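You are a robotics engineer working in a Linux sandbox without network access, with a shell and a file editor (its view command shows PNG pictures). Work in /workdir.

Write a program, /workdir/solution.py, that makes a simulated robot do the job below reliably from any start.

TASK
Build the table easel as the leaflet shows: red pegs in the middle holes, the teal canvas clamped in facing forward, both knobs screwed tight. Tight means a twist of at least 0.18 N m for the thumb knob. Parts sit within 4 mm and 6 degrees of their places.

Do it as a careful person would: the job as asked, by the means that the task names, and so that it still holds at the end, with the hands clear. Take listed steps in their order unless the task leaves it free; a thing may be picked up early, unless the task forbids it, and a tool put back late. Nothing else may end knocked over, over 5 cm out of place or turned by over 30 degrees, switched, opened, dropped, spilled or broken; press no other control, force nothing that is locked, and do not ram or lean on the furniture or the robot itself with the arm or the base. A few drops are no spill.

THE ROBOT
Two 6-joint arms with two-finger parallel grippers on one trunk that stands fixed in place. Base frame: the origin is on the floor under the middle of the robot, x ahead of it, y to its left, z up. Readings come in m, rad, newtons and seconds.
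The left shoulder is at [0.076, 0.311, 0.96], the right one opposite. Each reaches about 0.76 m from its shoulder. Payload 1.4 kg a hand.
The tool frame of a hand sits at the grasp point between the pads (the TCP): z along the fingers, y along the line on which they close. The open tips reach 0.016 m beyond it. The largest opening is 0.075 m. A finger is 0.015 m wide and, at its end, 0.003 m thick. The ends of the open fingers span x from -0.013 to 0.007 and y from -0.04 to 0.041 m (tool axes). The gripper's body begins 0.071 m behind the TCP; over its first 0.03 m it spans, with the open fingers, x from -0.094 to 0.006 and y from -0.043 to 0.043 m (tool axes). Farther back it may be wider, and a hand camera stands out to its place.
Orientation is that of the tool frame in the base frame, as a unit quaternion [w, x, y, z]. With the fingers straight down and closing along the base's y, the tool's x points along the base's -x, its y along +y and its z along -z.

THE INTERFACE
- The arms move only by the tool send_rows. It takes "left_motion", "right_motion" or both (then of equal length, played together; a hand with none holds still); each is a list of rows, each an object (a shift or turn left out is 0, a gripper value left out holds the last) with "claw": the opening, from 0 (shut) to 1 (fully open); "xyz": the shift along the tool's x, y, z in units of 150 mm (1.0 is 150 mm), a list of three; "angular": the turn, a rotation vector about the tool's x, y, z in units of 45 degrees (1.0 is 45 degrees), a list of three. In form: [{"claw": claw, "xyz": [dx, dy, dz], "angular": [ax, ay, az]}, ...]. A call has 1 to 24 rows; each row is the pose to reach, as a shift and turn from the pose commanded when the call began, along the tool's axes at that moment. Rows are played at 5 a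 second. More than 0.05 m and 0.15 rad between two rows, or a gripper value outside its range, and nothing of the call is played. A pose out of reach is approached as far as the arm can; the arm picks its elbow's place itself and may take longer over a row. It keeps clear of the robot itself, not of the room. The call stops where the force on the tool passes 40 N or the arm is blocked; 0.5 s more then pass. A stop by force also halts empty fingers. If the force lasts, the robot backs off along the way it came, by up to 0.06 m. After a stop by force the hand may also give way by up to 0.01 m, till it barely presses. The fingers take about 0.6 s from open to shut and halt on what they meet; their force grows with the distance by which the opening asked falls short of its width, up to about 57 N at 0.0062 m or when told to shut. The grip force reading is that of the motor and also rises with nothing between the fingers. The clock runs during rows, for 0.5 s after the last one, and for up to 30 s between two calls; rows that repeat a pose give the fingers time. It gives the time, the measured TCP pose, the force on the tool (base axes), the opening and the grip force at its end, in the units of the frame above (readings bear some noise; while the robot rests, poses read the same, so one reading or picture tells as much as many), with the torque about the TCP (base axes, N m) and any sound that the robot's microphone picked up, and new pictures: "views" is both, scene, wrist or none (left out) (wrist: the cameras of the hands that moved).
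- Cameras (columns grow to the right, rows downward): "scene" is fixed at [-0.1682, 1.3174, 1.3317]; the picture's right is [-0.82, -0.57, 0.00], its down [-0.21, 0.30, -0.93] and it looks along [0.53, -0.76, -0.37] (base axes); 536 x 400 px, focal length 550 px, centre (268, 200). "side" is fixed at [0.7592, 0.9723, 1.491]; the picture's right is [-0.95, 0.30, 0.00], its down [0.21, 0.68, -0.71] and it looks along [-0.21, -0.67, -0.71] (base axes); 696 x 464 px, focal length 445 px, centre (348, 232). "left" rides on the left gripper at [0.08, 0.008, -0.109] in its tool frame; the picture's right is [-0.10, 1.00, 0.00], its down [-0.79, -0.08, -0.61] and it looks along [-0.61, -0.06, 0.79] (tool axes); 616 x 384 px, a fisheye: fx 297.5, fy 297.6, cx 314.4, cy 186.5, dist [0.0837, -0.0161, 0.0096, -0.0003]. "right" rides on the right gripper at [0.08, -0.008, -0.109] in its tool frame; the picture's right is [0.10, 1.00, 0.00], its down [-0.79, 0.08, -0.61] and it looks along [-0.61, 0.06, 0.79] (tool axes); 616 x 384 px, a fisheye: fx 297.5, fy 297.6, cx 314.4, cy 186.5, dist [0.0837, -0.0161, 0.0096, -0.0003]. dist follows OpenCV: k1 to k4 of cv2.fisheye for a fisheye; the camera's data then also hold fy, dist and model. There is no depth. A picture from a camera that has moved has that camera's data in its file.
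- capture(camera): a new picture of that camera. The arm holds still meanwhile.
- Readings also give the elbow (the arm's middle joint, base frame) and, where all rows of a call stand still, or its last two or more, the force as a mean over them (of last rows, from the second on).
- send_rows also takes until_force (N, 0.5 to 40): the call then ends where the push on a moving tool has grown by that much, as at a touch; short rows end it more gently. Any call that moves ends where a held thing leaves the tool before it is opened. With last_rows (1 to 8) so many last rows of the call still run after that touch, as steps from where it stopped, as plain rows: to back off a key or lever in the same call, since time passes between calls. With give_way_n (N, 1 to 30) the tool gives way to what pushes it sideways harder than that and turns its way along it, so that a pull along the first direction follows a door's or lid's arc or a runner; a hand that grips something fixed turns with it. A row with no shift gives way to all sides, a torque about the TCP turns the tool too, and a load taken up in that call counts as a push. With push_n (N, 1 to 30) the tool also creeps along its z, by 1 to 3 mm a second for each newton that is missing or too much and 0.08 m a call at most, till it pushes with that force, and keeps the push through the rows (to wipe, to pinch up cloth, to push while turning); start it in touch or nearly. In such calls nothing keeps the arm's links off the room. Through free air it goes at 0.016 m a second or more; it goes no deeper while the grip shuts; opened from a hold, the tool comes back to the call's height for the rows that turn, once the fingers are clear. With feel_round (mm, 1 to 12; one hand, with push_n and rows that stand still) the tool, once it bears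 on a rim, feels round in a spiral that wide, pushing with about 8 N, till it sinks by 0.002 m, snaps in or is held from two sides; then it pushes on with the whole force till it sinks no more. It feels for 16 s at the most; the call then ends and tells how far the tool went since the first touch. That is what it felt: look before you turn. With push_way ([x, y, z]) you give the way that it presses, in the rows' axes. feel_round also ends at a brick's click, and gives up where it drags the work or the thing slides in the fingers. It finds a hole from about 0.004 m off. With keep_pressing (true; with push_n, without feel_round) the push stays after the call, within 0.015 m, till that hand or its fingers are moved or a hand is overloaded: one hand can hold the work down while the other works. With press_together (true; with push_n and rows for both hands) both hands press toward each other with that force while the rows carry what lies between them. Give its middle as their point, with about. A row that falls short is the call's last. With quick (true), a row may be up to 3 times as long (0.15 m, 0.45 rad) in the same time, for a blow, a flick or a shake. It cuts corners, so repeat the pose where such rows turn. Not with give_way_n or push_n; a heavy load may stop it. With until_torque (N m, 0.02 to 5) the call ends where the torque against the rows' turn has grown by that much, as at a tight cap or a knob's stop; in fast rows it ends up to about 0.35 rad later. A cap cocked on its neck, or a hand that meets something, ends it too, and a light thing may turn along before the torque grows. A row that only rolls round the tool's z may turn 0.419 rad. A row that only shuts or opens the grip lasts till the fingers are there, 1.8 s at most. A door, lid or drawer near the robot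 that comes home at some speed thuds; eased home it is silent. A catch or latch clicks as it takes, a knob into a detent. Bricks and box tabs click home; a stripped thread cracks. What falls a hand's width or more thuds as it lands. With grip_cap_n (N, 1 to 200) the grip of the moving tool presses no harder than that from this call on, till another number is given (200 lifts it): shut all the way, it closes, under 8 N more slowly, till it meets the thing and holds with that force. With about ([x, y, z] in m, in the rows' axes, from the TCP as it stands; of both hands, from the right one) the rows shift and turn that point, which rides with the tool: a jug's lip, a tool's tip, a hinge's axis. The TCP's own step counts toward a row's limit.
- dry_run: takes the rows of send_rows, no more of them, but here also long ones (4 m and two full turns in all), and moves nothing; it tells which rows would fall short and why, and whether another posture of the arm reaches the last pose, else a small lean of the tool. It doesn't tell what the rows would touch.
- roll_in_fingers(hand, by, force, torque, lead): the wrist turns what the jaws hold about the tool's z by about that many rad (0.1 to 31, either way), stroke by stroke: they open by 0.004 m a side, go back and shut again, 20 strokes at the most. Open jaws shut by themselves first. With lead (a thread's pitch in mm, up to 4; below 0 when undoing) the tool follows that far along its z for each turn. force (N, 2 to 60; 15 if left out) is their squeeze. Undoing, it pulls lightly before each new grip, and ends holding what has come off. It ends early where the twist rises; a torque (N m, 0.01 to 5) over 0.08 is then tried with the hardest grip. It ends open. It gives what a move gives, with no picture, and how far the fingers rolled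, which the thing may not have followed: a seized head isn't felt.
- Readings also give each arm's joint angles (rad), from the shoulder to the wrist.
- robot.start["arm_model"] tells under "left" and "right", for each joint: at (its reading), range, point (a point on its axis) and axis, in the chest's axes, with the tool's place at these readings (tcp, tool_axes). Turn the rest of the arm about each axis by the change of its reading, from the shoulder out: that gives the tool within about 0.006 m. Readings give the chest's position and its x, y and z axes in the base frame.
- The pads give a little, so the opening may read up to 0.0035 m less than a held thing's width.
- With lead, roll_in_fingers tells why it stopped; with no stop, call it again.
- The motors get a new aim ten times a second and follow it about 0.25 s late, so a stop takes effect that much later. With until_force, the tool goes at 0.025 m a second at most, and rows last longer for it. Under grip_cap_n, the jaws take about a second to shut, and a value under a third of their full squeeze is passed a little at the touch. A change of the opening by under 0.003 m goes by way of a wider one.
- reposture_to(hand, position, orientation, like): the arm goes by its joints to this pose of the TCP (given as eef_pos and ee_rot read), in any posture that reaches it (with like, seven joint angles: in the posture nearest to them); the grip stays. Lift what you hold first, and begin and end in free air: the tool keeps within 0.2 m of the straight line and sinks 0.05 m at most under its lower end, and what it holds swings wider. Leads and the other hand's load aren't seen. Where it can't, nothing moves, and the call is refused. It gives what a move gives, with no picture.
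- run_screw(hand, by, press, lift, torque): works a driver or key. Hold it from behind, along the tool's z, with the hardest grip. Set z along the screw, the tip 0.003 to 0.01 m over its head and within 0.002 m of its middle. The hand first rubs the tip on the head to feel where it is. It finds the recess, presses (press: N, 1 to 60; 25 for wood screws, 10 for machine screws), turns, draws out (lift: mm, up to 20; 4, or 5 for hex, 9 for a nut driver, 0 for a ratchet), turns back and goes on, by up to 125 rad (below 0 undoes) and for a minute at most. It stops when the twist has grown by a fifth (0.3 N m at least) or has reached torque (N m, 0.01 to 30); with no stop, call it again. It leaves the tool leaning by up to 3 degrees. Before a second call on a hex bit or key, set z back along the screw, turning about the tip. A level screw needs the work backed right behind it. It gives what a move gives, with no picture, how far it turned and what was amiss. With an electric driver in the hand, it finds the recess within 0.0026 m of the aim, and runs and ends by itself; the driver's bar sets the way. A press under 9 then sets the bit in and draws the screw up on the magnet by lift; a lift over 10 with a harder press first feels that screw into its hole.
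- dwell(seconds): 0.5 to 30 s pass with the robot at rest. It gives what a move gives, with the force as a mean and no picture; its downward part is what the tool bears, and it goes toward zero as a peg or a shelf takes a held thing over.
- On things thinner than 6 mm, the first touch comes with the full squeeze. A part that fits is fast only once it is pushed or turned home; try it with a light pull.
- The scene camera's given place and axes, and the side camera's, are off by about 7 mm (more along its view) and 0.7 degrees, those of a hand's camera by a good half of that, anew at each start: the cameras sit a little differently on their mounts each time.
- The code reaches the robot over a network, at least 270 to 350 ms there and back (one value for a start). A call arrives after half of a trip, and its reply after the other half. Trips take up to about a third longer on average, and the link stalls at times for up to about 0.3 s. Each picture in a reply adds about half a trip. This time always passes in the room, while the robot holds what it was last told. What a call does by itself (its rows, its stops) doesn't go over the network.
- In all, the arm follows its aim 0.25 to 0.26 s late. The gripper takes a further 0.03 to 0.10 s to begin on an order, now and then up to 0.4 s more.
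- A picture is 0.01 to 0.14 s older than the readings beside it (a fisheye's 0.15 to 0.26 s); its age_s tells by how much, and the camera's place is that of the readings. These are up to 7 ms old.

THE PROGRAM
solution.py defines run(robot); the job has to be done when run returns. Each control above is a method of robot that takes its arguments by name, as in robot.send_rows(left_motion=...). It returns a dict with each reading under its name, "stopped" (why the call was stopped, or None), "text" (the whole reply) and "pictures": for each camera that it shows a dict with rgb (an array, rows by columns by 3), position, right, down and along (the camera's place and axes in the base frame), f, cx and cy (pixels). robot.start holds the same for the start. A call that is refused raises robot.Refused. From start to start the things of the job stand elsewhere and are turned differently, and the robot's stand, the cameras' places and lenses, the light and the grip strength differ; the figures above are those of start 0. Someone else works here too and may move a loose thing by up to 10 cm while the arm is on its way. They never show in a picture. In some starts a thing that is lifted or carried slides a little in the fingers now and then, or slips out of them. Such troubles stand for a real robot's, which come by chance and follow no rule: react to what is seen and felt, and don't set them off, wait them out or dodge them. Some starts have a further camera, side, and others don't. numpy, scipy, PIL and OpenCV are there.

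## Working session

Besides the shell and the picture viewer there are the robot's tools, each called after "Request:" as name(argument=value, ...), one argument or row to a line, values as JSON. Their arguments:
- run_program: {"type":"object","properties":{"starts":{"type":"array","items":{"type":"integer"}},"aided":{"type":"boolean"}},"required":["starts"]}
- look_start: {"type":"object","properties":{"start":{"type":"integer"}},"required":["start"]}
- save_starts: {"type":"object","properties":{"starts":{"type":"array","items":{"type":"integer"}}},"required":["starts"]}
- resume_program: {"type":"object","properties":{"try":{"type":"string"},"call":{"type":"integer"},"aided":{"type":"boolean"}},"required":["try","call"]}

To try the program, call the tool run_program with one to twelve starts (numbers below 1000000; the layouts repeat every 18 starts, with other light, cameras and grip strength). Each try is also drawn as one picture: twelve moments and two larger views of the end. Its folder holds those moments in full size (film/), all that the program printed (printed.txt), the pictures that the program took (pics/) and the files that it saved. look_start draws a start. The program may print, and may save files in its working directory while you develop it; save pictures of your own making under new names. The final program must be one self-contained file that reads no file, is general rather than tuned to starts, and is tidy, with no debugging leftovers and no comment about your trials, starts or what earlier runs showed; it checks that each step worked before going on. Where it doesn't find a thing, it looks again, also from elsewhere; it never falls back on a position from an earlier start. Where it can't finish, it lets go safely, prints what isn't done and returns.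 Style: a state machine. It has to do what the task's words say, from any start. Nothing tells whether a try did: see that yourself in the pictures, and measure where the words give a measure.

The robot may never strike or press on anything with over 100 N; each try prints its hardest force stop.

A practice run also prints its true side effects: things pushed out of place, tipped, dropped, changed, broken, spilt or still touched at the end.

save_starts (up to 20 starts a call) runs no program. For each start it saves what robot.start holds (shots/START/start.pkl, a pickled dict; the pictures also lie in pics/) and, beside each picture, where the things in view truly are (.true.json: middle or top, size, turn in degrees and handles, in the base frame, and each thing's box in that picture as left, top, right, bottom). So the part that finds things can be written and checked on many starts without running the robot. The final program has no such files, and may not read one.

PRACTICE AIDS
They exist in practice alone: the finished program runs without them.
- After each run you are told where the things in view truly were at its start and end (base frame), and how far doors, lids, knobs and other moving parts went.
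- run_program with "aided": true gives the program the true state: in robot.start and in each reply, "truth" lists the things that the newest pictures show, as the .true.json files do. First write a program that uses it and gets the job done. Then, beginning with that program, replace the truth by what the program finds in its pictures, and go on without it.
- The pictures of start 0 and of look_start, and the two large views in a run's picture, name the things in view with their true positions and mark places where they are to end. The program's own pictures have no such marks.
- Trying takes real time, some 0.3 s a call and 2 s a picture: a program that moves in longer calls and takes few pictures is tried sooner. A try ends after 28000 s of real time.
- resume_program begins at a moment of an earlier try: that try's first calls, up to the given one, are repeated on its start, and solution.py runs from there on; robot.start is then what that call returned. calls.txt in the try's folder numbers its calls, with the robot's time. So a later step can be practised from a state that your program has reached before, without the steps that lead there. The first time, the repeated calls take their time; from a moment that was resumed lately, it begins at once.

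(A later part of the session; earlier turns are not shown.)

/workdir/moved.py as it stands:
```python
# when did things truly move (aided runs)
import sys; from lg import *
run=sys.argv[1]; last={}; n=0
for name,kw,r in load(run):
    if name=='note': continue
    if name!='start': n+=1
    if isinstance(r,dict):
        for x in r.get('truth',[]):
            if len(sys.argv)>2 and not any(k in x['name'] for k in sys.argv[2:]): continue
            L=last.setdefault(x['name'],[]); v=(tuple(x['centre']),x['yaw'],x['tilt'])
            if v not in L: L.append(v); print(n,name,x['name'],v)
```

```bash
cd /workdir; cat src/e_belief.py; cat dev.py | head -80
```

```text
from d_vision import *

# ---------------------------------------------------------------- what is believed about arms and parts

# Standard deviations of an arm's unknowns. Its joints truly stand off their readings by an offset,
# a gain, a sag under gravity and a play that changes with every move; its camera and its fingers
# sit a little off their places.
ARM_DOUBT = np.concatenate([
    vec(15, 30, 35, 45, 25, 30), vec(8, 10, 14, 10, 5, 4), vec(0, 2, 4, 12, 15, 12),
    vec(3.5, 2.5, 2.5, 3, 3, 3), vec(3, 3, 5, 12, 12, 12), vec(1, 1, 1, 6, 6, 6)]) * 1e-3
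OFFSET, GAIN, SAG, PLAY, MOUNT, TIP = (slice(6 * k, 6 * k + 6) for k in range(6))
USUAL_JOINTS = vec(0, 0.6, 1.7, 0.5, 0, 0)
PLAY_KEPT = vec(0.75, 1, 1, 1, 0.97, 0.97)
MOST_BODIES = 17

PAINT = {"foot": ("wood",), "upright": ("wood",), "ledge": ("wood",), "rail": ("wood",),
         "clamp": ("maroon",), "peg": ("red",), "knob": ("black",), "cup": ("steel", "black"),
         "canvas": ("teal", "white", "wood"), "peg block": ("brown",), "canvas block": ("brown",),
         "leaflet": ("white",)}


def nudge(v):
    return pose(rotation(v[3:]), v[:3])


def lever(T, pivot):
    """Turns a small motion in the frame T into one of the pivot, along the base's axes."""
    R = T[:3, :3]
    return np.block([[R, np.cross(R.T, pivot - T[:3, 3]).T], [np.zeros((3, 3)), R]])


def fit_floor(camera, shape, T):
    """The covariance of the error that all of a shape's edges in one picture share."""
    ray = apply(T, shape.middle) - camera[:3, 3]
    across = 1e-4 + 8e-4 * norm(ray) + 3e-3 * norm(ray) ** 2
    floor = np.diag(np.repeat([across, 1e-3 + across / shape.radius / 2], 3) ** 2)
    floor[:3, :3] += np.outer(ray, ray) * (across / shape.radius / 2) ** 2
    return floor


def hand_shapes(opening, T):
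    return [(jaws(round(opening * 1000)), T), (PALM, T @ shift(0, 0, 0.004))]


def gravity_torques(hand, q):
    T, places, ways = forward(hand, q, True)
    weights = ((12, places[..., 1:3, :].mean(-2)), (9, places[..., 2:4, :].mean(-2)),
               (5, places[..., 4, :]), (7, T[..., :3, :] @ vec(-0.04, 0, -0.1, 1)))
    torques = np.zeros(np.shape(q))
    for (weight, centre), last in zip(weights, (2, 3, 4, 6)):
        arm = np.cross(centre[..., None, :] - places, -weight * EZ)
        torques[..., :last] += (ways * arm).sum(-1)[..., :last]
    return torques - vec(0, 6, 3, 0, 0, 0)


class Arm:
    """An arm's readings, its last command and its errors as far as they are known."""

    def __init__(self, hand, first, mount):
        self.hand, self.mount = hand, mount
        self.slots = slice(first, first + len(ARM_DOUBT))
        self.errors = np.zeros(len(ARM_DOUBT))
        self.q, self.opening, self.force = np.zeros(6), FULL_OPENING, np.zeros(3)
        self.table_colour = USUAL_TABLE_COLOUR
        self.command, self.aim, self.lens = np.eye(4), self.q, None
        self.bias, self.rests, self.recent = np.zeros(6), 0, {}

    def terms(self, q):
        return np.ones(6), q - USUAL_JOINTS, gravity_torques(self.hand, q), np.ones(6)

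    def joint_errors(self, q):
        return sum(self.errors[part] * term
                   for part, term in zip((OFFSET, GAIN, SAG, PLAY), self.terms(q)))

    def links(self, q):
        T, places, ways = forward(self.hand, q + self.joint_errors(q), True)
        return T @ nudge(self.errors[TIP]), places, ways

    def tool(self, q=None):
        """Where the tool truly is at these readings."""
        q = self.q if q is None else q
        key = q.tobytes() + self.errors.tobytes()
        if key not in self.recent:
            self.recent = {**dict(list(self.recent.items())[-20:]), key: self.links(q)[0]}
        return self.recent[key]

    def camera_in_tool(self):
        return self.mount @ nudge(self.errors[MOUNT])

    def solve(self, T):
        """The readings at which the tool is truly at T, and the room that the joints have there."""
        true, bend = inverse(self.hand, T @ inv(nudge(self.errors[TIP])))
        q = true - self.joint_errors(true - self.errors[OFFSET])
        return q, np.minimum(joint_room(q), bend - 0.1)

    def jacobian(self, pivot, with_mount):
        """How a point of the tool (or of the camera) moves with this arm's errors."""
        T, places, ways = self.links(self.q)
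        joints = np.vstack([np.cross(ways, pivot - places).T, ways.T])
        return np.hstack([joints * term for term in self.terms(self.q)]
                         + [lever(T @ self.camera_in_tool(), pivot) * with_mount, lever(T, pivot)])

    def gripper(self):
        return hand_shapes(self.opening, self.tool())


class Body:
    """A thing in the room: on the table (no parent), in a hand (an Arm) or on another body.
    missed counts the pictures in a row that should have shown it and did not."""

    def __init__(self, kind, slots, T):
        self.kind, self.shape, self.slots = kind, SHAPES[kind], slots
        self.parent, self.local, self.missed = None, T, 0
        self.home = self.last_rest = T

    @property
    def pose(self):
        return frame_of(self.parent) @ self.local

    @property
    def middle(self):
        return apply(self.pose, self.shape.middle)


def frame_of(parent):
    if parent is None:
        return np.eye(4)
    return parent.tool() if isinstance(parent, Arm) else parent.pose


class Belief:
    """A Kalman filter over both arms' errors and the poses of all bodies."""

    def __init__(self, mounts):
        n = len(ARM_DOUBT)
        self.arms = {hand: Arm(hand, k * n, mounts[hand]) for k, hand in enumerate(HANDS)}
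        self.bodies, self.table = [], None
        self.spread = np.zeros((2 * n + 6 * MOST_BODIES,) * 2)
        self.random = np.random.default_rng(0)
        for arm in self.arms.values():
            self.reset(arm.slots, np.diag(ARM_DOUBT ** 2))

    def reset(self, slots, spread):
        self.spread[slots, :] = self.spread[:, slots] = 0
        self.spread[slots, slots] = spread

    def all(self, kind):
        return [body for body in self.bodies if body.kind == kind]

    def placed(self, without=()):
        """The bodies as (shape, pose), but for these and what they carry."""
        return [(body.shape, body.pose) for body in self.bodies
                if body not in without and (body.parent is None or body.parent not in without)]

    def held(self, arm):
        return next((body for body in self.bodies if body.parent is arm), None)

    def add(self, kind, T, doubt):
        self.bodies.append(self.suppose(kind, T, doubt, len(self.bodies)))
        return self.bodies[-1]

    def suppose(self, kind, T, doubt, number=MOST_BODIES - 1):
        """A body at T that is not counted among the known ones."""
        first = 2 * len(ARM_DOUBT) + 6 * number
        body = Body(kind, slice(first, first + 6), T)
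        self.put(body, None, T, doubt)
        return body

    @contextlib.contextmanager
    def lacking(self, bodies):
        """For a while, leave these bodies and what they carry out of the known ones."""
        known = self.bodies
        self.bodies = [b for b in known if b not in bodies and b.parent not in bodies]
        try:
            yield
        finally:
            self.bodies = known

    @property
    def foot(self):
        return self.all("foot")[0]

    def block_under(self, body):
        return next((block for block in self.bodies if body in self.riders(block)), None)

    def riders(self, body):
        """What stands in this block."""
        return [b for b in self.bodies if b.parent is None and body.kind == b.kind + " block"
                and b.pose[2, 2] > 0.9 and body.shape.depth(apply(inv(body.pose), b.pose[:3, 3])) < 0.004]

    def put(self, body, parent, T, doubt):
        """Start anew with the body at T, carried by the parent. See loosen for the doubt."""
        body.parent, body.local = parent, inv(frame_of(parent)) @ T
        body.last_rest = T if parent is None else body.last_rest
        self.reset(body.slots, 0)
        self.loosen(body, doubt)

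    def loosen(self, body, doubt, axes=None):
        """Add doubt about a body's pose: three shifts and three turns about a frame's axes
        (the base's axes at the body's middle, unless a frame is given)."""
        axes = shift(*body.middle) if axes is None else axes
        A = np.linalg.solve(lever(body.pose, body.middle), lever(axes, body.middle))
        A[5] *= body.kind not in ROUND
        self.spread[body.slots, body.slots] += A @ np.diag(np.square(doubt)) @ A.T

    def arm_moved(self, arm, q):
        way = np.abs(q - arm.q).max()
        arm.q = q
        if way > 0.002:
            kept = PLAY_KEPT * np.exp(-way / 0.6)
            play = slice(arm.slots.start + PLAY.start, arm.slots.start + PLAY.stop)
            arm.errors[PLAY] *= kept
            self.spread[play, :] *= kept[:, None]
            self.spread[:, play] *= kept
            self.spread[play, play] += np.diag((1 - kept ** 2) * ARM_DOUBT[PLAY] ** 2)

    def jacobian(self, thing, pivot, with_mount=False):
        """How a point that rides with a body or an arm moves with all the unknowns."""
        J = np.zeros((6, len(self.spread)))
        while isinstance(thing, Body):
            J[:, thing.slots] = lever(thing.pose, pivot)
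            thing = thing.parent
        if thing is not None:
            J[:, thing.slots] = thing.jacobian(pivot, with_mount)
        return J

    def doubt_between(self, a, b, point):
        """The covariance of how a stands to b, at this point."""
        J = self.jacobian(a, point) - self.jacobian(b, point)
        return J @ self.spread @ J.T

    def camera(self, view):
        arm = self.arms[view.hand]
        self.arm_moved(arm, view.q)
        return arm.tool() @ arm.camera_in_tool()

    def scenery(self, view, without=None):
        """Everything that may stand in the camera's way in a view, as (shape, pose)."""
        return [(body.shape, body.pose) for body in self.bodies if body is not without] + view.hands(self)

    def fit(self, view, body):
        camera = self.camera(view)
        J = self.jacobian(body, body.middle) - self.jacobian(self.arms[view.hand], body.middle, True)
        alike = [(other.shape, other.pose) for other in self.bodies
                 if other is not body and set(PAINT[other.kind]) & set(PAINT[body.kind])]
        floor = fit_floor(camera, body.shape, body.pose)
        fit = Fit(view, camera, body.shape, body.pose, PAINT[body.kind],
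                  J @ self.spread @ J.T + floor, self.scenery(view, body), alike, self.random)
        fit.jacobian, fit.floor = J, floor
        return fit

    def learn(self, fit):
        link = self.spread @ fit.jacobian.T
        spread = fit.jacobian @ link + fit.floor
        change = link @ np.linalg.solve(spread, fit.motion)
        self.spread -= link @ np.linalg.solve(np.eye(6) + fit.precision @ spread, fit.precision) @ link.T
        self.spread = (self.spread + self.spread.T) / 2
        for arm in self.arms.values():
            arm.errors += change[arm.slots]
        for body in self.bodies:
            body.local = body.local @ nudge(change[body.slots])

    def observe(self, view, bodies, needed=None):
        """Fit these bodies to the picture in turn and learn from the good fits; for the needed
        one, a fair fit will do."""
        fits = {}
        for body in bodies:
            fit = self.fit(view, body)
            if fit.quality < 0.75 and fit.lines > 12:
                before = self.spread.copy()
                self.unsettle(body)
                wider = self.fit(view, body)
                if wider.quality > max(GOOD_FIT, fit.quality + 0.15):
                    fit = wider
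                else:
                    self.spread = before
            if fit.good or body is needed and fit.quality > FAIR_FIT:
                self.learn(fit)
                body.missed = 0
            elif fit.lines > 15 and fit.quality < NO_FIT:
                body.missed += 1
            fits[body] = fit
        return fits

    def unsettle(self, body):
        """Allow for the body having been pushed, or having slid in the fingers."""
        if body.parent is None:
            self.loosen(body, (0.006, 0.006, 0, 0, 0, 0.06))
        elif isinstance(body.parent, Arm):
            self.loosen(body, (0.004, 0.0005, 0.004, 0.02, 0.12, 0.02), body.parent.tool())
        else:
            self.loosen(body, (0.002, 0.002, 0.008, 0.04, 0.03, 0.01), body.pose)

    def seat_camera(self, view):
        """Learn from the open fingers' outlines how the camera sits on the hand."""
        arm = self.arms[view.hand]
        shape = jaws(round(arm.opening * 1000))
        camera, T = self.camera(view), arm.tool()
        pivot = apply(T, shape.middle)
        J = self.jacobian(arm, pivot) - self.jacobian(arm, pivot, True)
        floor = fit_floor(camera, shape, T)
        fit = Fit(view, camera, shape, T, ("black", "steel"), J @ self.spread @ J.T + floor,
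                  [(PALM, T @ shift(0, 0, 0.012))], [], self.random)
        fit.jacobian, fit.floor = J, floor
        if fit.quality > 0.5:
            self.learn(fit)
        return fit
# offline helpers that work with the real modules
import sys; sys.path.insert(0,'/workdir/src')
from lg import *
import glob,os
import re
for _f in sorted(glob.glob('/workdir/src/*.py')): exec(compile(re.sub(r'^from [a-z]_\w+ import \*','',open(_f).read(),flags=re.M),_f,'exec'))
from truth import things
import time
import time as _time
KIND={'easel foot':'foot','easel upright':'upright','stop peg':'peg','palette cup':'cup','easel ledge':'ledge','teal canvas':'canvas','canvas clamp':'clamp','head rail':'rail','thumb knob':'knob','peg block':'peg block','canvas block':'canvas block','easel leaflet':'leaflet'}
def true_pose(x):
    c=x['centre'];y=rad(x['yaw']);k=KIND[x['name']]
    if k=='upright': return flat(c[0],c[1],0.747,y)@turn(EX,-np.pi/2)@shift(0,0,-0.1335)
    if k=='peg': return flat(*c,y)@turn(EX,PEGSIGN*rad(x['tilt']))@shift(0,0,0.002)
    return flat(c[0],c[1],x['foot_top_z'][0],y)
PEGSIGN=-1
def pic(p): return {**p,'rgb':img(p)[:,:,::-1]} if 'png' in p else p
def overlay(B,view,s=2,bodies=None,box=None,gamma=0.75,fingers=False,none=False):
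    im=cv2.resize((255*(view.image[:,:,::-1]/255).clip(0,1)**gamma).astype(np.uint8),None,fx=s,fy=s,interpolation=cv2.INTER_CUBIC)
    C=B.camera(view); eye=C[:3,3]
    items=[(b.shape,b.pose,B.scenery(view,b)) for b in (bodies or B.bodies)]
    if none: items=[]
    if fingers: items+=[(sh,T,[]) for sh,T in B.arms[view.hand].gripper()]
    for sh,T,oth in items:
        k,P,_,_=sh.edges_seen_from(apply(inv(T),eye)); P=P[~sh.hides(apply(inv(T),eye),sh.points[k],-0.0003)]; P=apply(T,P); P=P[~hidden(eye,P,oth,0)]
        Pc=apply(inv(C),P); Pc=Pc[Pc[:,2]>0.01]
        for u in (view.project(Pc)+.5)*s-.5:
            if 0<=u[0]<im.shape[1]-1 and 0<=u[1]<im.shape[0]-1: cv2.circle(im,(int(round(u[0])),int(round(u[1]))),1 if s>2.5 else 0,(255,255,0),-1)
    if box: im=im[int(box[1]*s):int(box[3]*s),int(box[0]*s):int(box[2]*s)]
    return im
def start_belief(r):
    B=Belief({h:inv(meas(r,h))@camera_pose(r['pictures'][h]) for h in HANDS})
    for h in HANDS: B.arms[h].q=inverse(h,meas(r,h))[0]
    return B
def view_of(B,h,p):
    a=B.arms[h]; v=View(B.arms,h,pic(p)); a.table_colour=v.table_colour; return v
exec(open('/workdir/exp/dev.py').read())
import functools
@functools.lru_cache(3)
def looks(run):
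    """(call index, hand, picture, belief after the look)"""
    out=[]; last=None
    for name,kw,r in load(run):
        if name=='capture': last=(kw['camera'],r['pictures'][kw['camera']])
        if name=='note' and kw['what']=='state' and last: out.append((r[0],*last,r[1])); last=None
    return out
def scene_at(item):
    n,h,p,st=item; B=thaw(st); return B,view_of(B,h,p)
def film(run,calls,s=1.25,cols=2,out='tmp/a.png',box=None,raw=False):
    ims=[]
    for it in looks(run):
        if it[0] in calls:
            B,v=scene_at(it); bx=box[it[0]] if isinstance(box,dict) else box
            im=np.ascontiguousarray(overlay(B,v,s,box=bx,none=raw))
            cv2.putText(im,'%d %s'%(it[0],it[1]),(5,20),0,0.6,(0,255,255),2); ims.append(im)
    sheet(ims,cols,out)
def closeups(runs,kind,point,size=0.03,n=6,px=300,out='tmp/a.png',cols=6,cond=None,lines=True,gamma=0.75):
    """the nearest unhidden views of a point of a part, as virtual pinhole crops"""
    C_=[]
    for run in runs:
        for it in looks(run):
            B=thaw(it[3]); a=B.arms[it[1]]; v=a.lens; C=a.tool()@a.camera_in_tool()
            for b in B.all(kind):
                P=apply(b.pose,point); c=apply(inv(C),P)
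                if c[2]<0.02 or not v.inside(v.project(c),25) or hidden(C[:3,3],P[None],[(o.shape,o.pose) for o in B.bodies if o is not b],0.003)[0]: continue
                d=unit(apply(inv(b.pose),C[:3,3])-point)
                if cond and not cond(b,d): continue
                C_.append((norm(c),d,run,it,B.bodies.index(b)))
    C_.sort(key=lambda x:x[0]); ch=[]
    for c in C_:
        if all(norm(c[1]-o[1])>0.2 for o in ch): ch.append(c)
    ims=[]
    for dist,d,run,it,k in ch[:n]:
        B,v=scene_at(it); b=B.bodies[k]; C=B.camera(v); eye=C[:3,3]; P=apply(b.pose,point)
        F=frame(eye,P-eye,-b.pose[:3,2] if abs(d[2])<0.9 else b.pose[:3,1]); u=(np.arange(px)-px/2+.5)/px*size
        G=np.dstack([*np.meshgrid(u,u),np.full((px,px),dist)])
        im=sample(np.array(pic(it[2])['rgb'],np.float32),v.project(apply(inv(C)@F,G)),cv2.INTER_LANCZOS4); im=np.ascontiguousarray((255*(im[:,:,::-1]/255).clip(0,1)**gamma).astype(np.uint8))
        if lines:
            kk,Q,_,_=b.shape.edges_seen_from(apply(inv(b.pose),eye)); Q=Q[~b.shape.hides(apply(inv(b.pose),eye),b.shape.points[kk],-0.0003)]; Q=apply(inv(F)@b.pose,Q)
            for x,y in Q[:,:2]/Q[:,2:]*dist/size*px+px/2: cv2.circle(im,(int(x),int(y)),1,(255,255,0),-1)
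```

```bash
cd /workdir; cat exp/logger.py; sed -n '/== FIT upright 0/,/== SEARCH upright 1 call 89/p' runs/021_start109/log.txt | cut -c1-220; python3 moved.py 021_start109 upright | head -30
```

```text
import pickle, time as _time
class Logged:
    def __init__(self, robot):
        self._r=robot; self.calls=0; self.start=robot.start; self.Refused=robot.Refused; self.f=open('log.pkl','wb'); self.put(('start',{},self._slim(robot.start))); self.texts=[]
    def put(self,x): pickle.dump(x,self.f); self.f.flush()
    def _slim(self, r):
        if not isinstance(r,dict): return r
        d=dict(r)
        d['pictures']={k:{**{a:b for a,b in v.items() if a!='rgb'},'png':cv2.imencode('.png',np.ascontiguousarray(v['rgb'][:,:,::-1]))[1].tobytes()} for k,v in (r.get('pictures') or {}).items()}
        return d
    def __getattr__(self, name):
        f=getattr(self._r,name)
        def g(**kw):
            self.calls+=1
            try: r=f(**kw)
            except self.Refused as e:
                self.put((name,kw,'REFUSED '+str(e))); print('REFUSED',name,e); raise
            self.put((name,kw,self._slim(r))); self.last=r; self.texts=self.texts[-3:]+[r.get('text')]
            return r
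        return g
    def note(self, what, data): self.put(('note',{'what':what},data))
    def dump(self): self.f.close()
== FIT upright 0 call 47 t 145 cpu 60
  look l 49 lea 0.71/88 upr 0.20/120 can 0.51/68
  look r 51 foo 0.92/149 lea 0.71/58 upr 0.56/12 upr 0.46/65 can 0.93/35 can 0.68/17 cla 0.96/90 cup 0.87/15
  look l 53 lea 0.74/94 upr 0.21/120 can 0.65/73
  look r 54 foo 0.91/129 lea 0.68/56 upr 0.51/61 can 0.94/35 can 0.77/17 cla 0.96/90 cup 0.91/15
lined [  -1.4    7.2    9.1    0.9    0.3   -0.3] bias [   1.0    3.8    0.2   -1.3   -0.6    0.4]
  look l 56 lea 0.65/91 upr 0.21/121 can 0.55/68
  look r 57 foo 0.89/127 lea 0.69/58 upr 0.52/65 can 0.93/35 can 0.76/17 cla 0.95/89 cup 0.92/15
lined [   1.7    0.5    4.5   -0.2   -0.1    0.1] bias [   0.6    2.3   -0.5    1.0   -1.8    0.6]
 in [   3.2    6.1   24.9    1.6   -1.0   -0.3]
 adv 27.8 [   7.7   15.0    7.1    3.4   -2.3   -0.6]
  look l 60 foo 0.76/102 lea 0.69/89 upr 0.29/96 can 0.90/4 can 0.65/78
  look r 61 foo 0.91/109 lea 0.66/66 upr 0.80/69 can 0.93/34 can 0.74/16 cla 0.93/89 cup 0.93/15
seen [   6.2   15.1    7.2    3.9   -1.6   -1.3] [([0.497, 0.352, 0.747], -88.0, 90), ([0.524, 0.107, 0.957], -87.0, 10)]
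  entered upright 0 [   4.0    4.0]
 adv 2.2 [   6.7   11.2   -7.1    1.9   -1.2   -0.5]
  look l 63 foo 0.87/83 lea 0.68/82 upr 0.29/82 can 0.79/49
  look r 64 foo 0.92/99 lea 0.63/79 upr 0.88/80 can 0.94/34 can 0.81/16 cla 0.93/89 cup 0.95/16
seen [   4.8   11.9   -6.4    2.0   -0.8   -0.5] [([0.497, 0.352, 0.747], -88.0, 90), ([0.523, 0.108, 0.944], -86.0, 11)]
  look l 67 foo 0.90/85 lea 0.68/82 upr 0.29/141 can 0.77/48
  look r 68 foo 0.91/94 lea 0.53/74 upr 0.07/104 can 0.94/34 can 0.73/16 cla 0.94/89 cup 0.96/16
released [   0.0   -0.0    0.0    0.0   -0.0    0.0] [([0.497, 0.352, 0.747], -88.0, 90), ([0.491, 0.11, 0.914], -90.0, 24)] [([0.544, 0.16, 0.769], 94.0, 0)]
== CHOOSE upright 0 call 69 t 189 cpu 67
== CHECK upright 0 call 69 t 189 cpu 67
  misplacement upright [  -0.0    0.0   -0.0] 0.0
  misplacement upright [  -0.0    0.0   -0.0] 0.0
== CHOOSE upright 0 call 69 t 189 cpu 67
== SWEEP upright 1 call 69 t 189 cpu 67
  far []
== CHOOSE upright 1 call 69 t 189 cpu 68
== FETCH upright 1 call 69 t 189 cpu 68
  fetch upright 0.99 False
  take upright 0.65 left 21 skew 0 [ 356.3  340.4  747.0]
  look l 75 foo 0.74/132 lea 0.77/79 led 0.97/142 upr 0.96/163 upr 0.02/63
  look l 77 foo 0.71/116 lea 0.83/78 led 0.96/130 upr 0.97/169 upr 0.04/52
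  grip miss [  -0.0   -0.3   -0.3    0.2   -0.0   -0.0]
  opening 18.8
  look l 81 foo 0.74/141 lea 0.75/68 led 0.96/148 upr 0.89/136 upr 0.02/60
  in hand change [   0.1   -0.4    0.0    0.0   -0.0    0.0]
  look l 83 foo 0.69/116 lea 0.82/68 led 0.96/160 upr 0.93/136 upr 0.02/47
  look l 89 foo 0.69/123 lea 0.74/81 led 0.97/170 upr 0.96/157 upr 0.02/57
== CHOOSE upright 1 call 89 t 235 cpu 71
== SEARCH upright 1 call 89 t 235 cpu 71
0 start easel upright ((0.497, 0.352, 0.747), -88.0, 90)
0 start easel upright ((0.464, 0.412, 0.747), -82.0, 90)
40 send_rows easel upright ((0.524, 0.412, 0.747), -82.0, 90)
46 send_rows easel upright ((0.521, 0.411, 0.781), -82.0, 91)
48 send_rows easel upright ((0.511, 0.107, 1.007), -87.0, 11)
50 send_rows easel upright ((0.512, 0.107, 1.007), -87.0, 11)
52 send_rows easel upright ((0.515, 0.107, 0.995), -87.0, 12)
55 send_rows easel upright ((0.519, 0.109, 0.992), -86.0, 13)
58 send_rows easel upright ((0.523, 0.107, 0.975), -87.0, 11)
59 send_rows easel upright ((0.524, 0.107, 0.957), -87.0, 9)
61 capture easel upright ((0.524, 0.107, 0.957), -87.0, 10)
62 send_rows easel upright ((0.523, 0.108, 0.944), -86.0, 11)
66 send_rows easel upright ((0.491, 0.11, 0.914), -90.0, 24)
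69 send_rows easel upright ((0.48, 0.109, 0.909), -87.0, 27)
71 send_rows easel upright ((0.509, 0.244, 0.821), 1.0, 56)
72 reposture_to easel upright ((0.51, 0.233, 0.809), -8.0, 61)
73 send_rows easel upright ((0.514, 0.215, 0.777), -7.0, 77)
80 send_rows easel upright ((0.495, 0.352, 0.783), -88.0, 91)
82 send_rows easel upright ((0.466, 0.346, 0.776), -91.0, 90)
83 capture easel upright ((0.466, 0.345, 0.776), -91.0, 90)
84 send_rows easel upright ((0.467, 0.343, 0.757), -92.0, 90)
85 send_rows easel upright ((0.468, 0.342, 0.748), -92.0, 90)
87 send_rows easel upright ((0.468, 0.342, 0.747), -92.0, 90)
108 send_rows easel upright ((0.514, 0.214, 0.777), -7.0, 77)
110 send_rows easel upright ((0.513, 0.212, 0.786), -8.0, 93)
111 send_rows easel upright ((0.513, 0.213, 0.79), -8.0, 96)
112 send_rows easel upright ((0.513, 0.213, 0.789), -8.0, 96)
113 send_rows easel upright ((0.469, 0.343, 0.747), -92.0, 90)
113 send_rows easel upright ((0.513, 0.22, 0.787), -8.0, 94)
114 send_rows easel upright ((0.467, 0.342, 0.781), -92.0, 90)
```

```bash
cd /workdir; sed -n '/== FETCH upright 0/,/== FIT upright 0/p' runs/021_start109/log.txt | head -14| cut -c1-220; cat src/d_vision.py; cat src/ga_finding.py
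```

```text
== FETCH upright 0 call 38 t 118 cpu 58
  fetch upright 0.98 False
  take upright 0.90 left 17 skew 0 
  look l 41 foo 0.80/125 led 0.98/102 upr 0.98/109 upr 0.57/157
  look l 43 foo 0.80/112 led 0.98/114 upr 0.93/93 upr 0.51/180
  grip miss [   0.1   -0.2   -1.1   -0.1   -0.1    0.1]
  opening 19.1
  look l 47 foo 0.80/129 led 0.96/114 upr 0.98/108 upr 0.24/120
  in hand change [   0.0    0.0    0.0    0.0    0.0    0.0]
== FIT upright 0 call 47 t 145 cpu 60
== FETCH upright 0 call 154 t 416 cpu 106
Trouble while trying to pick up the next part: list index out of range
Traceback (most recent call last):
  File "solution.py", line 2977, in run
from c_parts import *

# ---------------------------------------------------------------- pictures

# Colours as log(red / green), log(blue / green) and log(brightness), all against the table's:
# the middle and the spread of each.
COLOURS = {
    "table": ((0.0, 0.0, 0.0), (0.045, 0.05, 0.7)),
    "wood": ((0.42, -0.17, 0.4), (0.09, 0.09, 0.7)),
    "brown": ((0.43, -0.07, -0.35), (0.07, 0.08, 0.45)),
    "maroon": ((0.51, -0.01, -0.2), (0.09, 0.09, 0.6)),
    "red": ((1.1, 0.05, -0.2), (0.25, 0.15, 0.7)),
    "black": ((0.19, 0.18, -0.75), (0.08, 0.09, 0.5)),
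    "steel": ((0.17, 0.15, -0.1), (0.08, 0.09, 1.0)),
    "teal": ((-0.55, 0.12, -0.1), (0.25, 0.12, 0.6)),
    "white": ((0.24, 0.15, 0.7), (0.08, 0.09, 0.35)),
}
USUAL_TABLE_COLOUR = vec(-0.2, -0.2, 5.5)


class Lens:
    """How a hand's fisheye camera maps the room onto its pixels."""

    def __init__(self, picture):
        self.focal = vec(picture["f"], picture.get("fy", picture["f"]))
        self.centre, self.bend = vec(picture["cx"], picture["cy"]), np.array(picture["dist"], float)
        self.size = vec(*np.shape(picture["rgb"])[1::-1])

    def project(self, points):
        """Pixels of points that are given in the camera's frame."""
        off_axis = np.hypot(points[..., 0], points[..., 1]) + 1e-12
        t = np.minimum(np.arctan2(off_axis, points[..., 2]), 1.6)
        k, t2 = self.bend, t * t
        scale = t * (1 + t2 * (k[0] + t2 * (k[1] + t2 * (k[2] + t2 * k[3])))) / off_axis
        return self.centre + self.focal * points[..., :2] * scale[..., None]

    def inside(self, pixels, border=3):
        return ((pixels > border) & (pixels < self.size - 1 - border)).all(-1)


class View(Lens):
    """A picture of a hand's camera, with what the robot read when it was taken."""

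    def __init__(self, arms, hand, picture):
        super().__init__(picture)
        self.hand, table_colour = hand, arms[hand].table_colour
        self.postures = {side: (arm.q, arm.opening) for side, arm in arms.items()}
        self.q = inverse(hand, camera_pose(picture) @ inv(arms[hand].mount))[0]
        self.image = cv2.GaussianBlur(np.array(picture["rgb"], np.float32), (0, 0), 0.6)
        red, green, blue = np.moveaxis(cv2.GaussianBlur(self.image, (0, 0), 0.5) + 4, 2, 0)
        tints = np.log(np.dstack([red / green, blue / green, red + green + blue]))
        table = (np.abs(tints[..., :2] - table_colour[:2]).max(2) < 0.13) & (tints[..., 0] < -0.05)
        self.table_colour = np.median(tints[table], 0) if table.mean() > 0.03 else table_colour
        self.tints = tints - np.float32(self.table_colour)
        self.likenesses = {}

    def hands(self, belief):
        """Both hands as they stood when the picture was taken, as (shape, pose)."""
        return [part for side, (q, opening) in self.postures.items()
                for part in hand_shapes(opening, belief.arms[side].tool(self.q if side == self.hand else q))]

    def likeness(self, colours):
        """For each pixel, from 0 to 1, how well it fits one of these colours."""
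        if colours not in self.likenesses:
            away = np.min([(((self.tints - np.float32(COLOURS[c][0])) / np.float32(COLOURS[c][1]))
                            ** 2).sum(2) for c in colours], axis=0)
            self.likenesses[colours] = np.minimum(2 * np.exp(-0.5 * away), 1)
        return self.likenesses[colours]

    def edge_peaks(self, pixels, normals, reach, colours, inner, outer):
        """Along each normal, the likeliest edges within reach: their offsets and their scores.
        inner and outer tell whether the side before it has these colours and the side beyond
        it others."""
        steps = np.arange(-reach - 3, reach + 3.01, 0.5)
        line = pixels[:, None] + steps[:, None] * normals[:, None]
        across = normals[:, None, ::-1] * vec(-1, 1)
        before, middle, after = (sample(self.image, line + k * across, cv2.INTER_CUBIC)
                                 for k in (-1.2, 0, 1.2))
        profile = (before + middle + after) / 3
        slope = np.linalg.norm(profile[:, 6:-4] - profile[:, 4:-6], axis=2)
        askew = np.linalg.norm(after - before, axis=2)[:, 5:-5] / 2.4
        strength = (slope - askew) / (profile[:, 5:-5].mean(2) + 30)
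        like = sample(self.likeness(colours), line)
        score = np.clip((strength - 0.02) / 0.09, 0, 1)
        score *= 1 - inner[:, None] * 0.85 * (1 - np.maximum(like[:, :-10], like[:, 2:-8]))
        score *= 1 - outer[:, None] * 0.7 * np.minimum(like[:, 10:], like[:, 8:-2])
        a, b, c = slope[:, :-2], slope[:, 1:-1], slope[:, 2:]
        score = np.where((b >= a) & (b > c) & self.inside(line[:, 6:-6], 1), score[:, 1:-1], 0)
        offset = steps[6:-6] + np.clip(0.25 * (a - c) / np.minimum(a - 2 * b + c, -1e-9), -0.5, 0.5)
        best = np.argsort(-score, axis=1)[:, :2 + int(reach / 6)]
        return np.take_along_axis(offset, best, 1), np.take_along_axis(score, best, 1)


def sample(image, pixels, how=cv2.INTER_LINEAR):
    return cv2.remap(image, pixels.astype(np.float32), None, how, borderMode=cv2.BORDER_REPLICATE)


def camera_pose(picture):
    u, _, vt = np.linalg.svd(np.column_stack([picture[k] for k in ("right", "down", "along")]))
    return pose(u @ vt, picture["position"])


def hidden(eye, points, placed, grown):
    """Which points lie behind one of the placed shapes, given as (shape, pose)."""
    result = np.zeros(len(points), bool)
    rays = points - eye
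    lengths = (rays ** 2).sum(1)
    for shape, T in placed:
        toward = apply(T, shape.middle) - eye
        nearest = np.clip(rays @ toward / lengths, 0, 1)[:, None] * rays - toward
        near = np.flatnonzero(((nearest ** 2).sum(1) < (shape.radius + grown) ** 2) & ~result)
        if len(near):
            back = inv(T)
            result[near] = shape.hides(apply(back, eye), apply(back, points[near]), grown)
    return result


# ---------------------------------------------------------------- fitting a shape to a picture's edges

class Outline:
    """The edges of a placed shape that a camera should see, as short search lines."""

    def __init__(self, view, camera, shape, T, pivot, others, alike):
        to_camera, eye = inv(camera) @ T, camera[:3, 3]
        k, points, outward, contour = shape.edges_seen_from(apply(inv(T), eye))
        seen = apply(to_camera, points)
        pixels = view.project(seen)
        run = (view.project(seen + 1e-5 * shape.tangents[k] @ to_camera[:3, :3].T) - pixels) / 1e-5
        length = np.linalg.norm(run, axis=1) * shape.spacing[k]
        spacing = np.clip(length.sum() / 260, 2.0, 7.0)
        use = np.flatnonzero(shape.lots[k] < length / spacing)
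        use = use[~shape.hides(apply(inv(T), eye), shape.points[k[use]], -0.0003)]
        self.whole = len(use)
        use = use[view.inside(pixels[use]) & (seen[use, 2] > 0.015)]
        use = use[~hidden(eye, apply(T, points[use]), others, 0.0015)]
        k, seen, self.pixels, run = k[use], seen[use], pixels[use], run[use]
        points, outward = apply(T, points[use]), outward[use] @ T[:3, :3].T
        normals = run[:, ::-1] * vec(-1, 1) / (np.linalg.norm(run, axis=1, keepdims=True) + 1e-9)
        slope = np.stack([((view.project(seen + 1e-5 * e) - self.pixels) * normals).sum(1)
                          for e in camera[:3, :3]], 1) / 1e-5
        sign = np.where((slope * outward).sum(1) < 0, -1.0, 1.0)[:, None]
        self.normals, slope = normals * sign, slope * sign
        self.jacobian = np.hstack([slope, np.cross(points - pivot, slope)])
        beyond = eye + 6 * (points + 0.002 * outward - eye)
        self.contour, self.rim = contour[use], shape.rim[k]
        self.free = self.contour & ~hidden(eye, beyond, alike + [(shape, T)], 0.0)
        self.weight = np.where(self.free | self.rim, 1.0, 0.4) * np.minimum(spacing / 4, 1)
        self.scale = np.median(np.linalg.norm(slope, axis=1)) if len(use) else 1.0

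    def search(self, view, reach, colours):
        inner = np.where(self.contour | self.rim, 1.0, 0.6)
        self.offsets, self.scores = view.edge_peaks(self.pixels, self.normals, reach, colours,
                                                    inner, self.free * 1.0)

    def agreement(self, motions, blur):
        """For each motion, line and edge found there, how well the moved line meets that edge."""
        misses = (motions @ self.jacobian.T)[..., None] - self.offsets
        return self.scores * np.exp(-0.5 * np.minimum((misses / blur) ** 2, 30))

    def best_motion(self, start, spread, blurs, random):
        """The likeliest small motion of the shape and its precision; the shape is expected at
        the motion start, with this covariance."""
        prior = np.linalg.inv(spread)

        def worth(motions, blur):
            fit = np.log(0.1 + self.agreement(motions, blur).sum(2)) @ self.weight
            return 0.5 * fit - 0.5 * (((motions - start) @ prior) * (motions - start)).sum(1)

        motions = np.zeros((1, 6))
        if blurs[0] > 1.5:
            draws = random.standard_normal((500, 6)) * random.uniform(0.3, 1.5, (500, 1))
            motions = np.vstack([motions, start + draws @ np.linalg.cholesky(spread).T])
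            motions = motions[np.argsort(-worth(motions, blurs[0]))[:10]]
        J = self.jacobian
        for blur in blurs:
            share = self.agreement(motions, blur)
            share *= self.weight[:, None] / (0.1 + share.sum(2, keepdims=True)) / blur ** 2
            precision = (J.T * share.sum(2)[:, None]) @ J
            pull = (share * self.offsets).sum(2) @ J + prior @ start
            motions = np.linalg.solve(precision + prior, pull[..., None])[..., 0]
        best = np.argmax(worth(motions, blurs[-1]))
        return motions[best], precision[best]


GOOD_FIT, FAIR_FIT, NO_FIT = 0.62, 0.47, 0.27


class Fit:
    """A shape's pose fitted to one picture. motion is how far it went from the expected pose
    (a shift of the pivot and a turn); quality is the share of its outline that was found."""

    def __init__(self, view, camera, shape, T, colours, spread, others, alike, random):
        self.pivot = pivot = apply(T, shape.middle)
        self.motion, self.precision = np.zeros(6), np.zeros((6, 6))
        self.quality = self.evidence = self.lines = self.share = 0.0
        doubt = None
        for _ in range(4):
            step = shift(*(pivot + self.motion[:3])) @ pose(rotation(self.motion[3:])) @ shift(*-pivot)
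            outline = Outline(view, camera, shape, step @ T, pivot + self.motion[:3], others, alike)
            if len(outline.pixels) < 8:
                self.quality = self.evidence = self.lines = self.share = 0.0
                return
            J = outline.jacobian
            if doubt is None:
                doubt = np.percentile(np.sqrt(((J @ spread) * J).sum(1)), 80)
            finest = max(0.7, 0.0002 * outline.scale)
            outline.search(view, int(np.clip(2.5 * doubt + 2.5, 3, 45)), colours)
            blurs = np.geomspace(np.clip(doubt / 2.5, 1.5 * finest, 7), finest, 6)
            motion, self.precision = outline.best_motion(-self.motion, spread, blurs, random)
            self.motion = self.motion + motion
            found = np.minimum(2 * outline.agreement(motion[None], 1.3 * finest)[0].max(1), 1)
            firm = outline.weight * np.where(outline.free | outline.rim, 1.0, 0.4)
            self.quality, self.evidence = found @ firm / firm.sum(), found @ firm
            self.lines, self.share = firm.sum(), len(found) / outline.whole
            doubt = np.percentile(np.abs(J @ motion), 90) / 6
            if doubt < 0.25:
                return

    @property
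    def good(self):
        return self.quality > GOOD_FIT and self.evidence > 6
# ---------------------------------------------------------------- finding things

WHOLE_TABLE = (0.16, 0.94, -0.56, 0.88)
INVENTORY = {"foot": 1, "leaflet": 1, "ledge": 1, "upright": 2, "clamp": 1, "canvas block": 1,
             "canvas": 1, "rail": 1, "peg block": 1, "peg": 2, "knob": 2, "cup": 2}
IN_GROOVE = shift(0, 0, 0.006)
ON_EASEL = vec(0.002, 0.002, 0.003, 0.02, 0.02, 0.015)

# The ways in which a thing may rest, each with the height at which its outline is plainest.
RESTS = {kind: [(LYING[kind], height)] for kind, height in {
    "foot": 0.026, "leaflet": 0.0, "ledge": 0.0135, "upright": 0.0135, "canvas block": 0.0,
    "clamp": 0.0165, "rail": 0.0115, "peg block": 0.025, "peg": 0.007, "knob": 0.014, "cup": 0.02}.items()}
RESTS["peg"].append((shift(0, 0, 0.026), 0.036))
SEARCH_COLOURS = {**PAINT, **dict.fromkeys(("canvas block", "peg block", "clamp"), ("brown", "maroon"))}


def silhouette(view, camera, placed):
    """The pixels that these placed shapes cover."""
    mask = np.zeros(view.image.shape[:2], np.uint8)
    for shape, T in placed:
        for solid in shape.solids:
            points = apply(inv(camera) @ T, solid.wires)
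            points = points[points[:, 2] > 0.005]
            if len(points) > 2:
                cv2.fillConvexPoly(mask, cv2.convexHull(np.round(view.project(points)).astype(np.int32)), 1)
    return cv2.dilate(mask, np.ones((5, 5), np.uint8))


def colour_map(belief, views, cells, colours, see_through=()):
    """How well the pictures show these colours at each cell, where no known thing is in the way."""
    total, weights = np.zeros((2,) + cells.shape[:2], np.float32)
    size, coarse = cells.shape[1::-1], cv2.resize(cells, None, fx=0.25, fy=0.25, interpolation=cv2.INTER_AREA)
    for view in views:
        camera = belief.camera(view)
        seen = apply(inv(camera), coarse)
        pixels = cv2.resize(view.project(seen).astype(np.float32), size)
        known = [(b.shape, b.pose) for b in belief.bodies if b.kind not in see_through]
        free = 1 - silhouette(view, camera, known + view.hands(belief)).astype(np.float32)
        weight = cv2.resize((view.inside(view.project(seen), 6) / (seen ** 2).sum(2) ** 2).astype(np.float32), size)
        weight *= sample(free, pixels)
        total += weight * sample(view.likeness(colours), pixels)
        weights += weight
    return (total + 0.3) / (weights + 1)


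def stencil(kind, rest, height, pixel):
    """A thing's outline from above as a filter: plus inside it, minus round it and in its holes.
    At height 0, only the front edge of its base is meant."""
    shape = SHAPES[kind]
    middle = apply(rest, shape.middle - (height == 0) * (shape.half[1] - 0.01) * EY) * vec(1, 1, 0)
    count = int(norm((rest[:2, :3] @ shape.half)) / pixel) + 7
    steps = np.arange(-count, count + 1) * pixel
    x, y = np.meshgrid(steps, steps, indexing="ij")
    points = apply(inv(rest), np.dstack([x, y, np.full(x.shape, height)]) + middle)
    inside = shape.depth(points) < 0
    for outline, normal in shape.rims:
        if (rest[:3, :3] @ normal)[2] > 0.9:
            inside &= Solid(np.vstack([outline + 0.05 * normal, outline - 0.05 * normal])).depth(points) > 0
    front = points[..., 1] < shape.corners[:, 1].min() + (0.02 if height == 0 else 1)
    if height == 0:
        inside = front & (np.abs(points - shape.middle) < shape.half)[..., :2].all(-1)
    away = ndimage.distance_transform_edt(~ndimage.binary_fill_holes(inside)) * pixel
    around = ~inside & front & (away < 0.013) & ((away == 0) | (away > 0.0045))
    return np.float32(inside / inside.sum() - around / around.sum()), middle


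def candidates(belief, views, kind, region):
    """The poses, likeliest first, at which the pictures' colours suggest such a thing."""
    shape, found = SHAPES[kind], []
    pixel = 0.004 if shape.radius > 0.06 else 0.002
    x, y = (np.arange(4 * int((high - low) / pixel / 4)) * pixel + low for low, high in (region[:2], region[2:]))
    x, y = np.meshgrid(x, y, indexing="ij")
    for rest, height in RESTS[kind]:
        cells = np.dstack([x, y, np.full(x.shape, TABLE_Z + height)])
        shown = colour_map(belief, views, cells, SEARCH_COLOURS[kind], ("peg block",) * (kind == "peg"))
        kernel, middle = stencil(kind, rest, height, pixel)
        count = 1 if kind in ROUND and abs(rest[2, 2]) > 0.9 else 2 * int(max(1.6 * shape.radius / pixel, 12))
        scores, yaws = np.full(x.shape, -1.0), np.zeros(x.shape)
        for yaw in np.arange(count) * 2 * np.pi / count:
            spin = cv2.getRotationMatrix2D((len(kernel) // 2,) * 2, np.degrees(yaw), 1)
            score = cv2.filter2D(shown, -1, cv2.warpAffine(kernel, spin, kernel.shape))
            yaws[score > scores], scores = yaw, np.maximum(scores, score)
        if belief.table:
            scores[belief.table.depth(cells) > -0.005] = -1
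        peaks = (scores > 0.2) & (scores == ndimage.maximum_filter(scores, 2 * int(0.012 / pixel) + 1))
        found += [(scores[i, j], flat(x[i, j], y[i, j], TABLE_Z, yaws[i, j]), shift(*-middle) @ rest)
                  for i, j in np.argwhere(peaks)]
    return sorted(found, key=lambda item: -item[0])


def rest_doubt(kind, T):
    tilt = 0.05 if kind == "leaflet" or kind == "peg" and T[2, 2] > 0.9 else 0.001
    size = SHAPES[kind].radius
    return vec(0.002 + 0.02 * size, 0.002 + 0.02 * size, 0.0002 + tilt / 30, tilt, tilt, 0.0018 / size + 0.02)


def best_views(belief, views, kind, T, count):
    """The views that show most of such a thing at T."""
    def lines(view):
        camera = belief.camera(view)
        outline = Outline(view, camera, SHAPES[kind], T, T[:3, 3], belief.scenery(view), [])
        return outline.weight.sum()
    return sorted(views, key=lines, reverse=True)[:count]


def support(belief, views, kind, T, doubt):
    """How many lines of such a thing's outline at T the views bear out, and how many it has."""
    body = belief.suppose(kind, T, doubt)
    fits = [belief.fit(view, body) for view in views]
    return sum(fit.evidence for fit in fits), sum(fit.lines for fit in fits)


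def find(belief, views, kind, region=WHOLE_TABLE):
    """The pose of one more thing of this kind that the views show on the table, or None."""
    if kind == "canvas":
        return find_canvas(belief, views)
    best, options = (0.0, None), candidates(belief, views, kind, region)[:4]
    for yaws in ([0], [-0.35, -0.17, 0.17, 0.35]):
        for score, spot, rest in options if best[1] is None else []:
            if score > 0.7 * options[0][0]:
                telling = best_views(belief, views, kind, spot @ rest, 3)
                flips = kind in ("foot", "ledge", "upright", "clamp") or kind == "peg" and rest[2, 2] < 0.9
                for yaw, flip in itertools.product(yaws, (0, np.pi)[:1 + flips]):
                    T = spot @ turn(EZ, yaw + flip) @ rest
                    evidence, lines = support(belief, telling, kind, T, rest_doubt(kind, T))
                    quality = evidence / (lines + 3)
                    print("   cand", kind, "%.2f %.2f %d" % (score, quality, lines), T[:3, 3] * 1e3, np.degrees(yaw_of(T)).round())  #D
                    best = max(best, (quality * score ** 0.5 * (quality > 0.45), T), key=lambda item: item[0])
    return best[1]


def find_on_easel(belief, views, place, depths):
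    """The pose at which the views show a part on its way into this place, or None."""
    seat, best = belief.foot.pose @ place.local, (FAIR_FIT, None)
    for depth in depths:
        T = seat @ shift(0, 0, depth)
        evidence, lines = support(belief, views, place.kind, T, ON_EASEL)
        print("   on easel", place.kind, "%.0f %.2f %d" % (depth * 1e3, evidence / (lines + 3), lines))  #D
        best = max(best, (evidence / (lines + 3), T), key=lambda item: item[0])
    return best[1]


def learn_from(belief, views, body):
    for view in views:
        fit = belief.fit(view, body)
        if fit.good:
            belief.learn(fit)


def settle_on(belief, views, kind, T):
    """Add a thing at about T, and learn from all the views that show it."""
    order = best_views(belief, views, kind, T, len(views))
    learn_from(belief, order, belief.add(kind, T, rest_doubt(kind, T)))


def find_again(belief, views, body, region, place=None):
    """Put a lost body where the views show it: at this place of the easel, if one is given, or
    on the table. Tells whether they do."""
    with belief.lacking([body] + belief.riders(body)):
        depths = np.linspace(0, place.entry, 2 + int(place.entry / 0.006)) if place else []
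        on_easel = place and find_on_easel(belief, views, place, depths)
        T = find(belief, views, body.kind, region) if on_easel is None else on_easel
    if T is None:
        return False
    if on_easel is None:
        belief.put(body, None, T, rest_doubt(body.kind, T))
    else:
        belief.put(body, belief.foot, T, ON_EASEL)
    learn_from(belief, best_views(belief, views, body.kind, T, len(views)), body)
    return True


def find_first_foot(belief, views):
    """Find the foot before the arms' errors are known: in the one picture that shows it best."""
    scores = [(candidates(belief, [view], "foot", (0.2, 0.9, -0.3, 0.7)) + [(0,)])[0][0] for view in views]
    for k in np.argsort(scores)[::-1][:3]:
        T = find(belief, [views[k]], "foot")
        if T is not None:
            settle_on(belief, [views[k]], "foot", T)
            foot = belief.foot
            belief.loosen(foot, (0.02, 0.02, 0, 0, 0, 0.06))
            learn_from(belief, [views[k]] + [views[j] for j in np.argsort(scores)[::-1] if j != k], foot)
            return foot
    return None


def find_canvas(belief, views):
    """The canvas stands in its block's groove; its teal face tells which way round."""
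    best = 0.15, None
    x, z = np.meshgrid(np.linspace(-0.06, 0.06, 24), np.linspace(0.03, 0.09, 12))
    for block in belief.all("canvas block"):
        for T in (block.pose @ IN_GROOVE, block.pose @ turn(EZ, np.pi) @ IN_GROOVE):
            face = apply(T, np.dstack([x, np.full(x.shape, -0.008), z]))
            facing = [view for view in views if apply(inv(T), belief.camera(view)[:3, 3])[1] < -0.03]
            teal = colour_map(belief, facing, face, ("teal",), ("canvas block",)).mean() * bool(facing)
            print("   teal", teal)  #D
            best = max(best, (teal, T), key=lambda item: item[0])
    return best[1]


def take_stock(belief, views):
    """Find in the views what is still missing of the inventory; tells which kinds remain missing."""
    if not belief.all("foot") and not find_first_foot(belief, views):
        return list(INVENTORY)
    belief.table = table_outline(belief, views)
    for kind, count in INVENTORY.items():
        for _ in range(count - len(belief.all(kind))):
            T = find(belief, views, kind)
            if T is not None:
                settle_on(belief, views, kind, T)
    return [kind for kind, count in INVENTORY.items() if len(belief.all(kind)) < count]
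```

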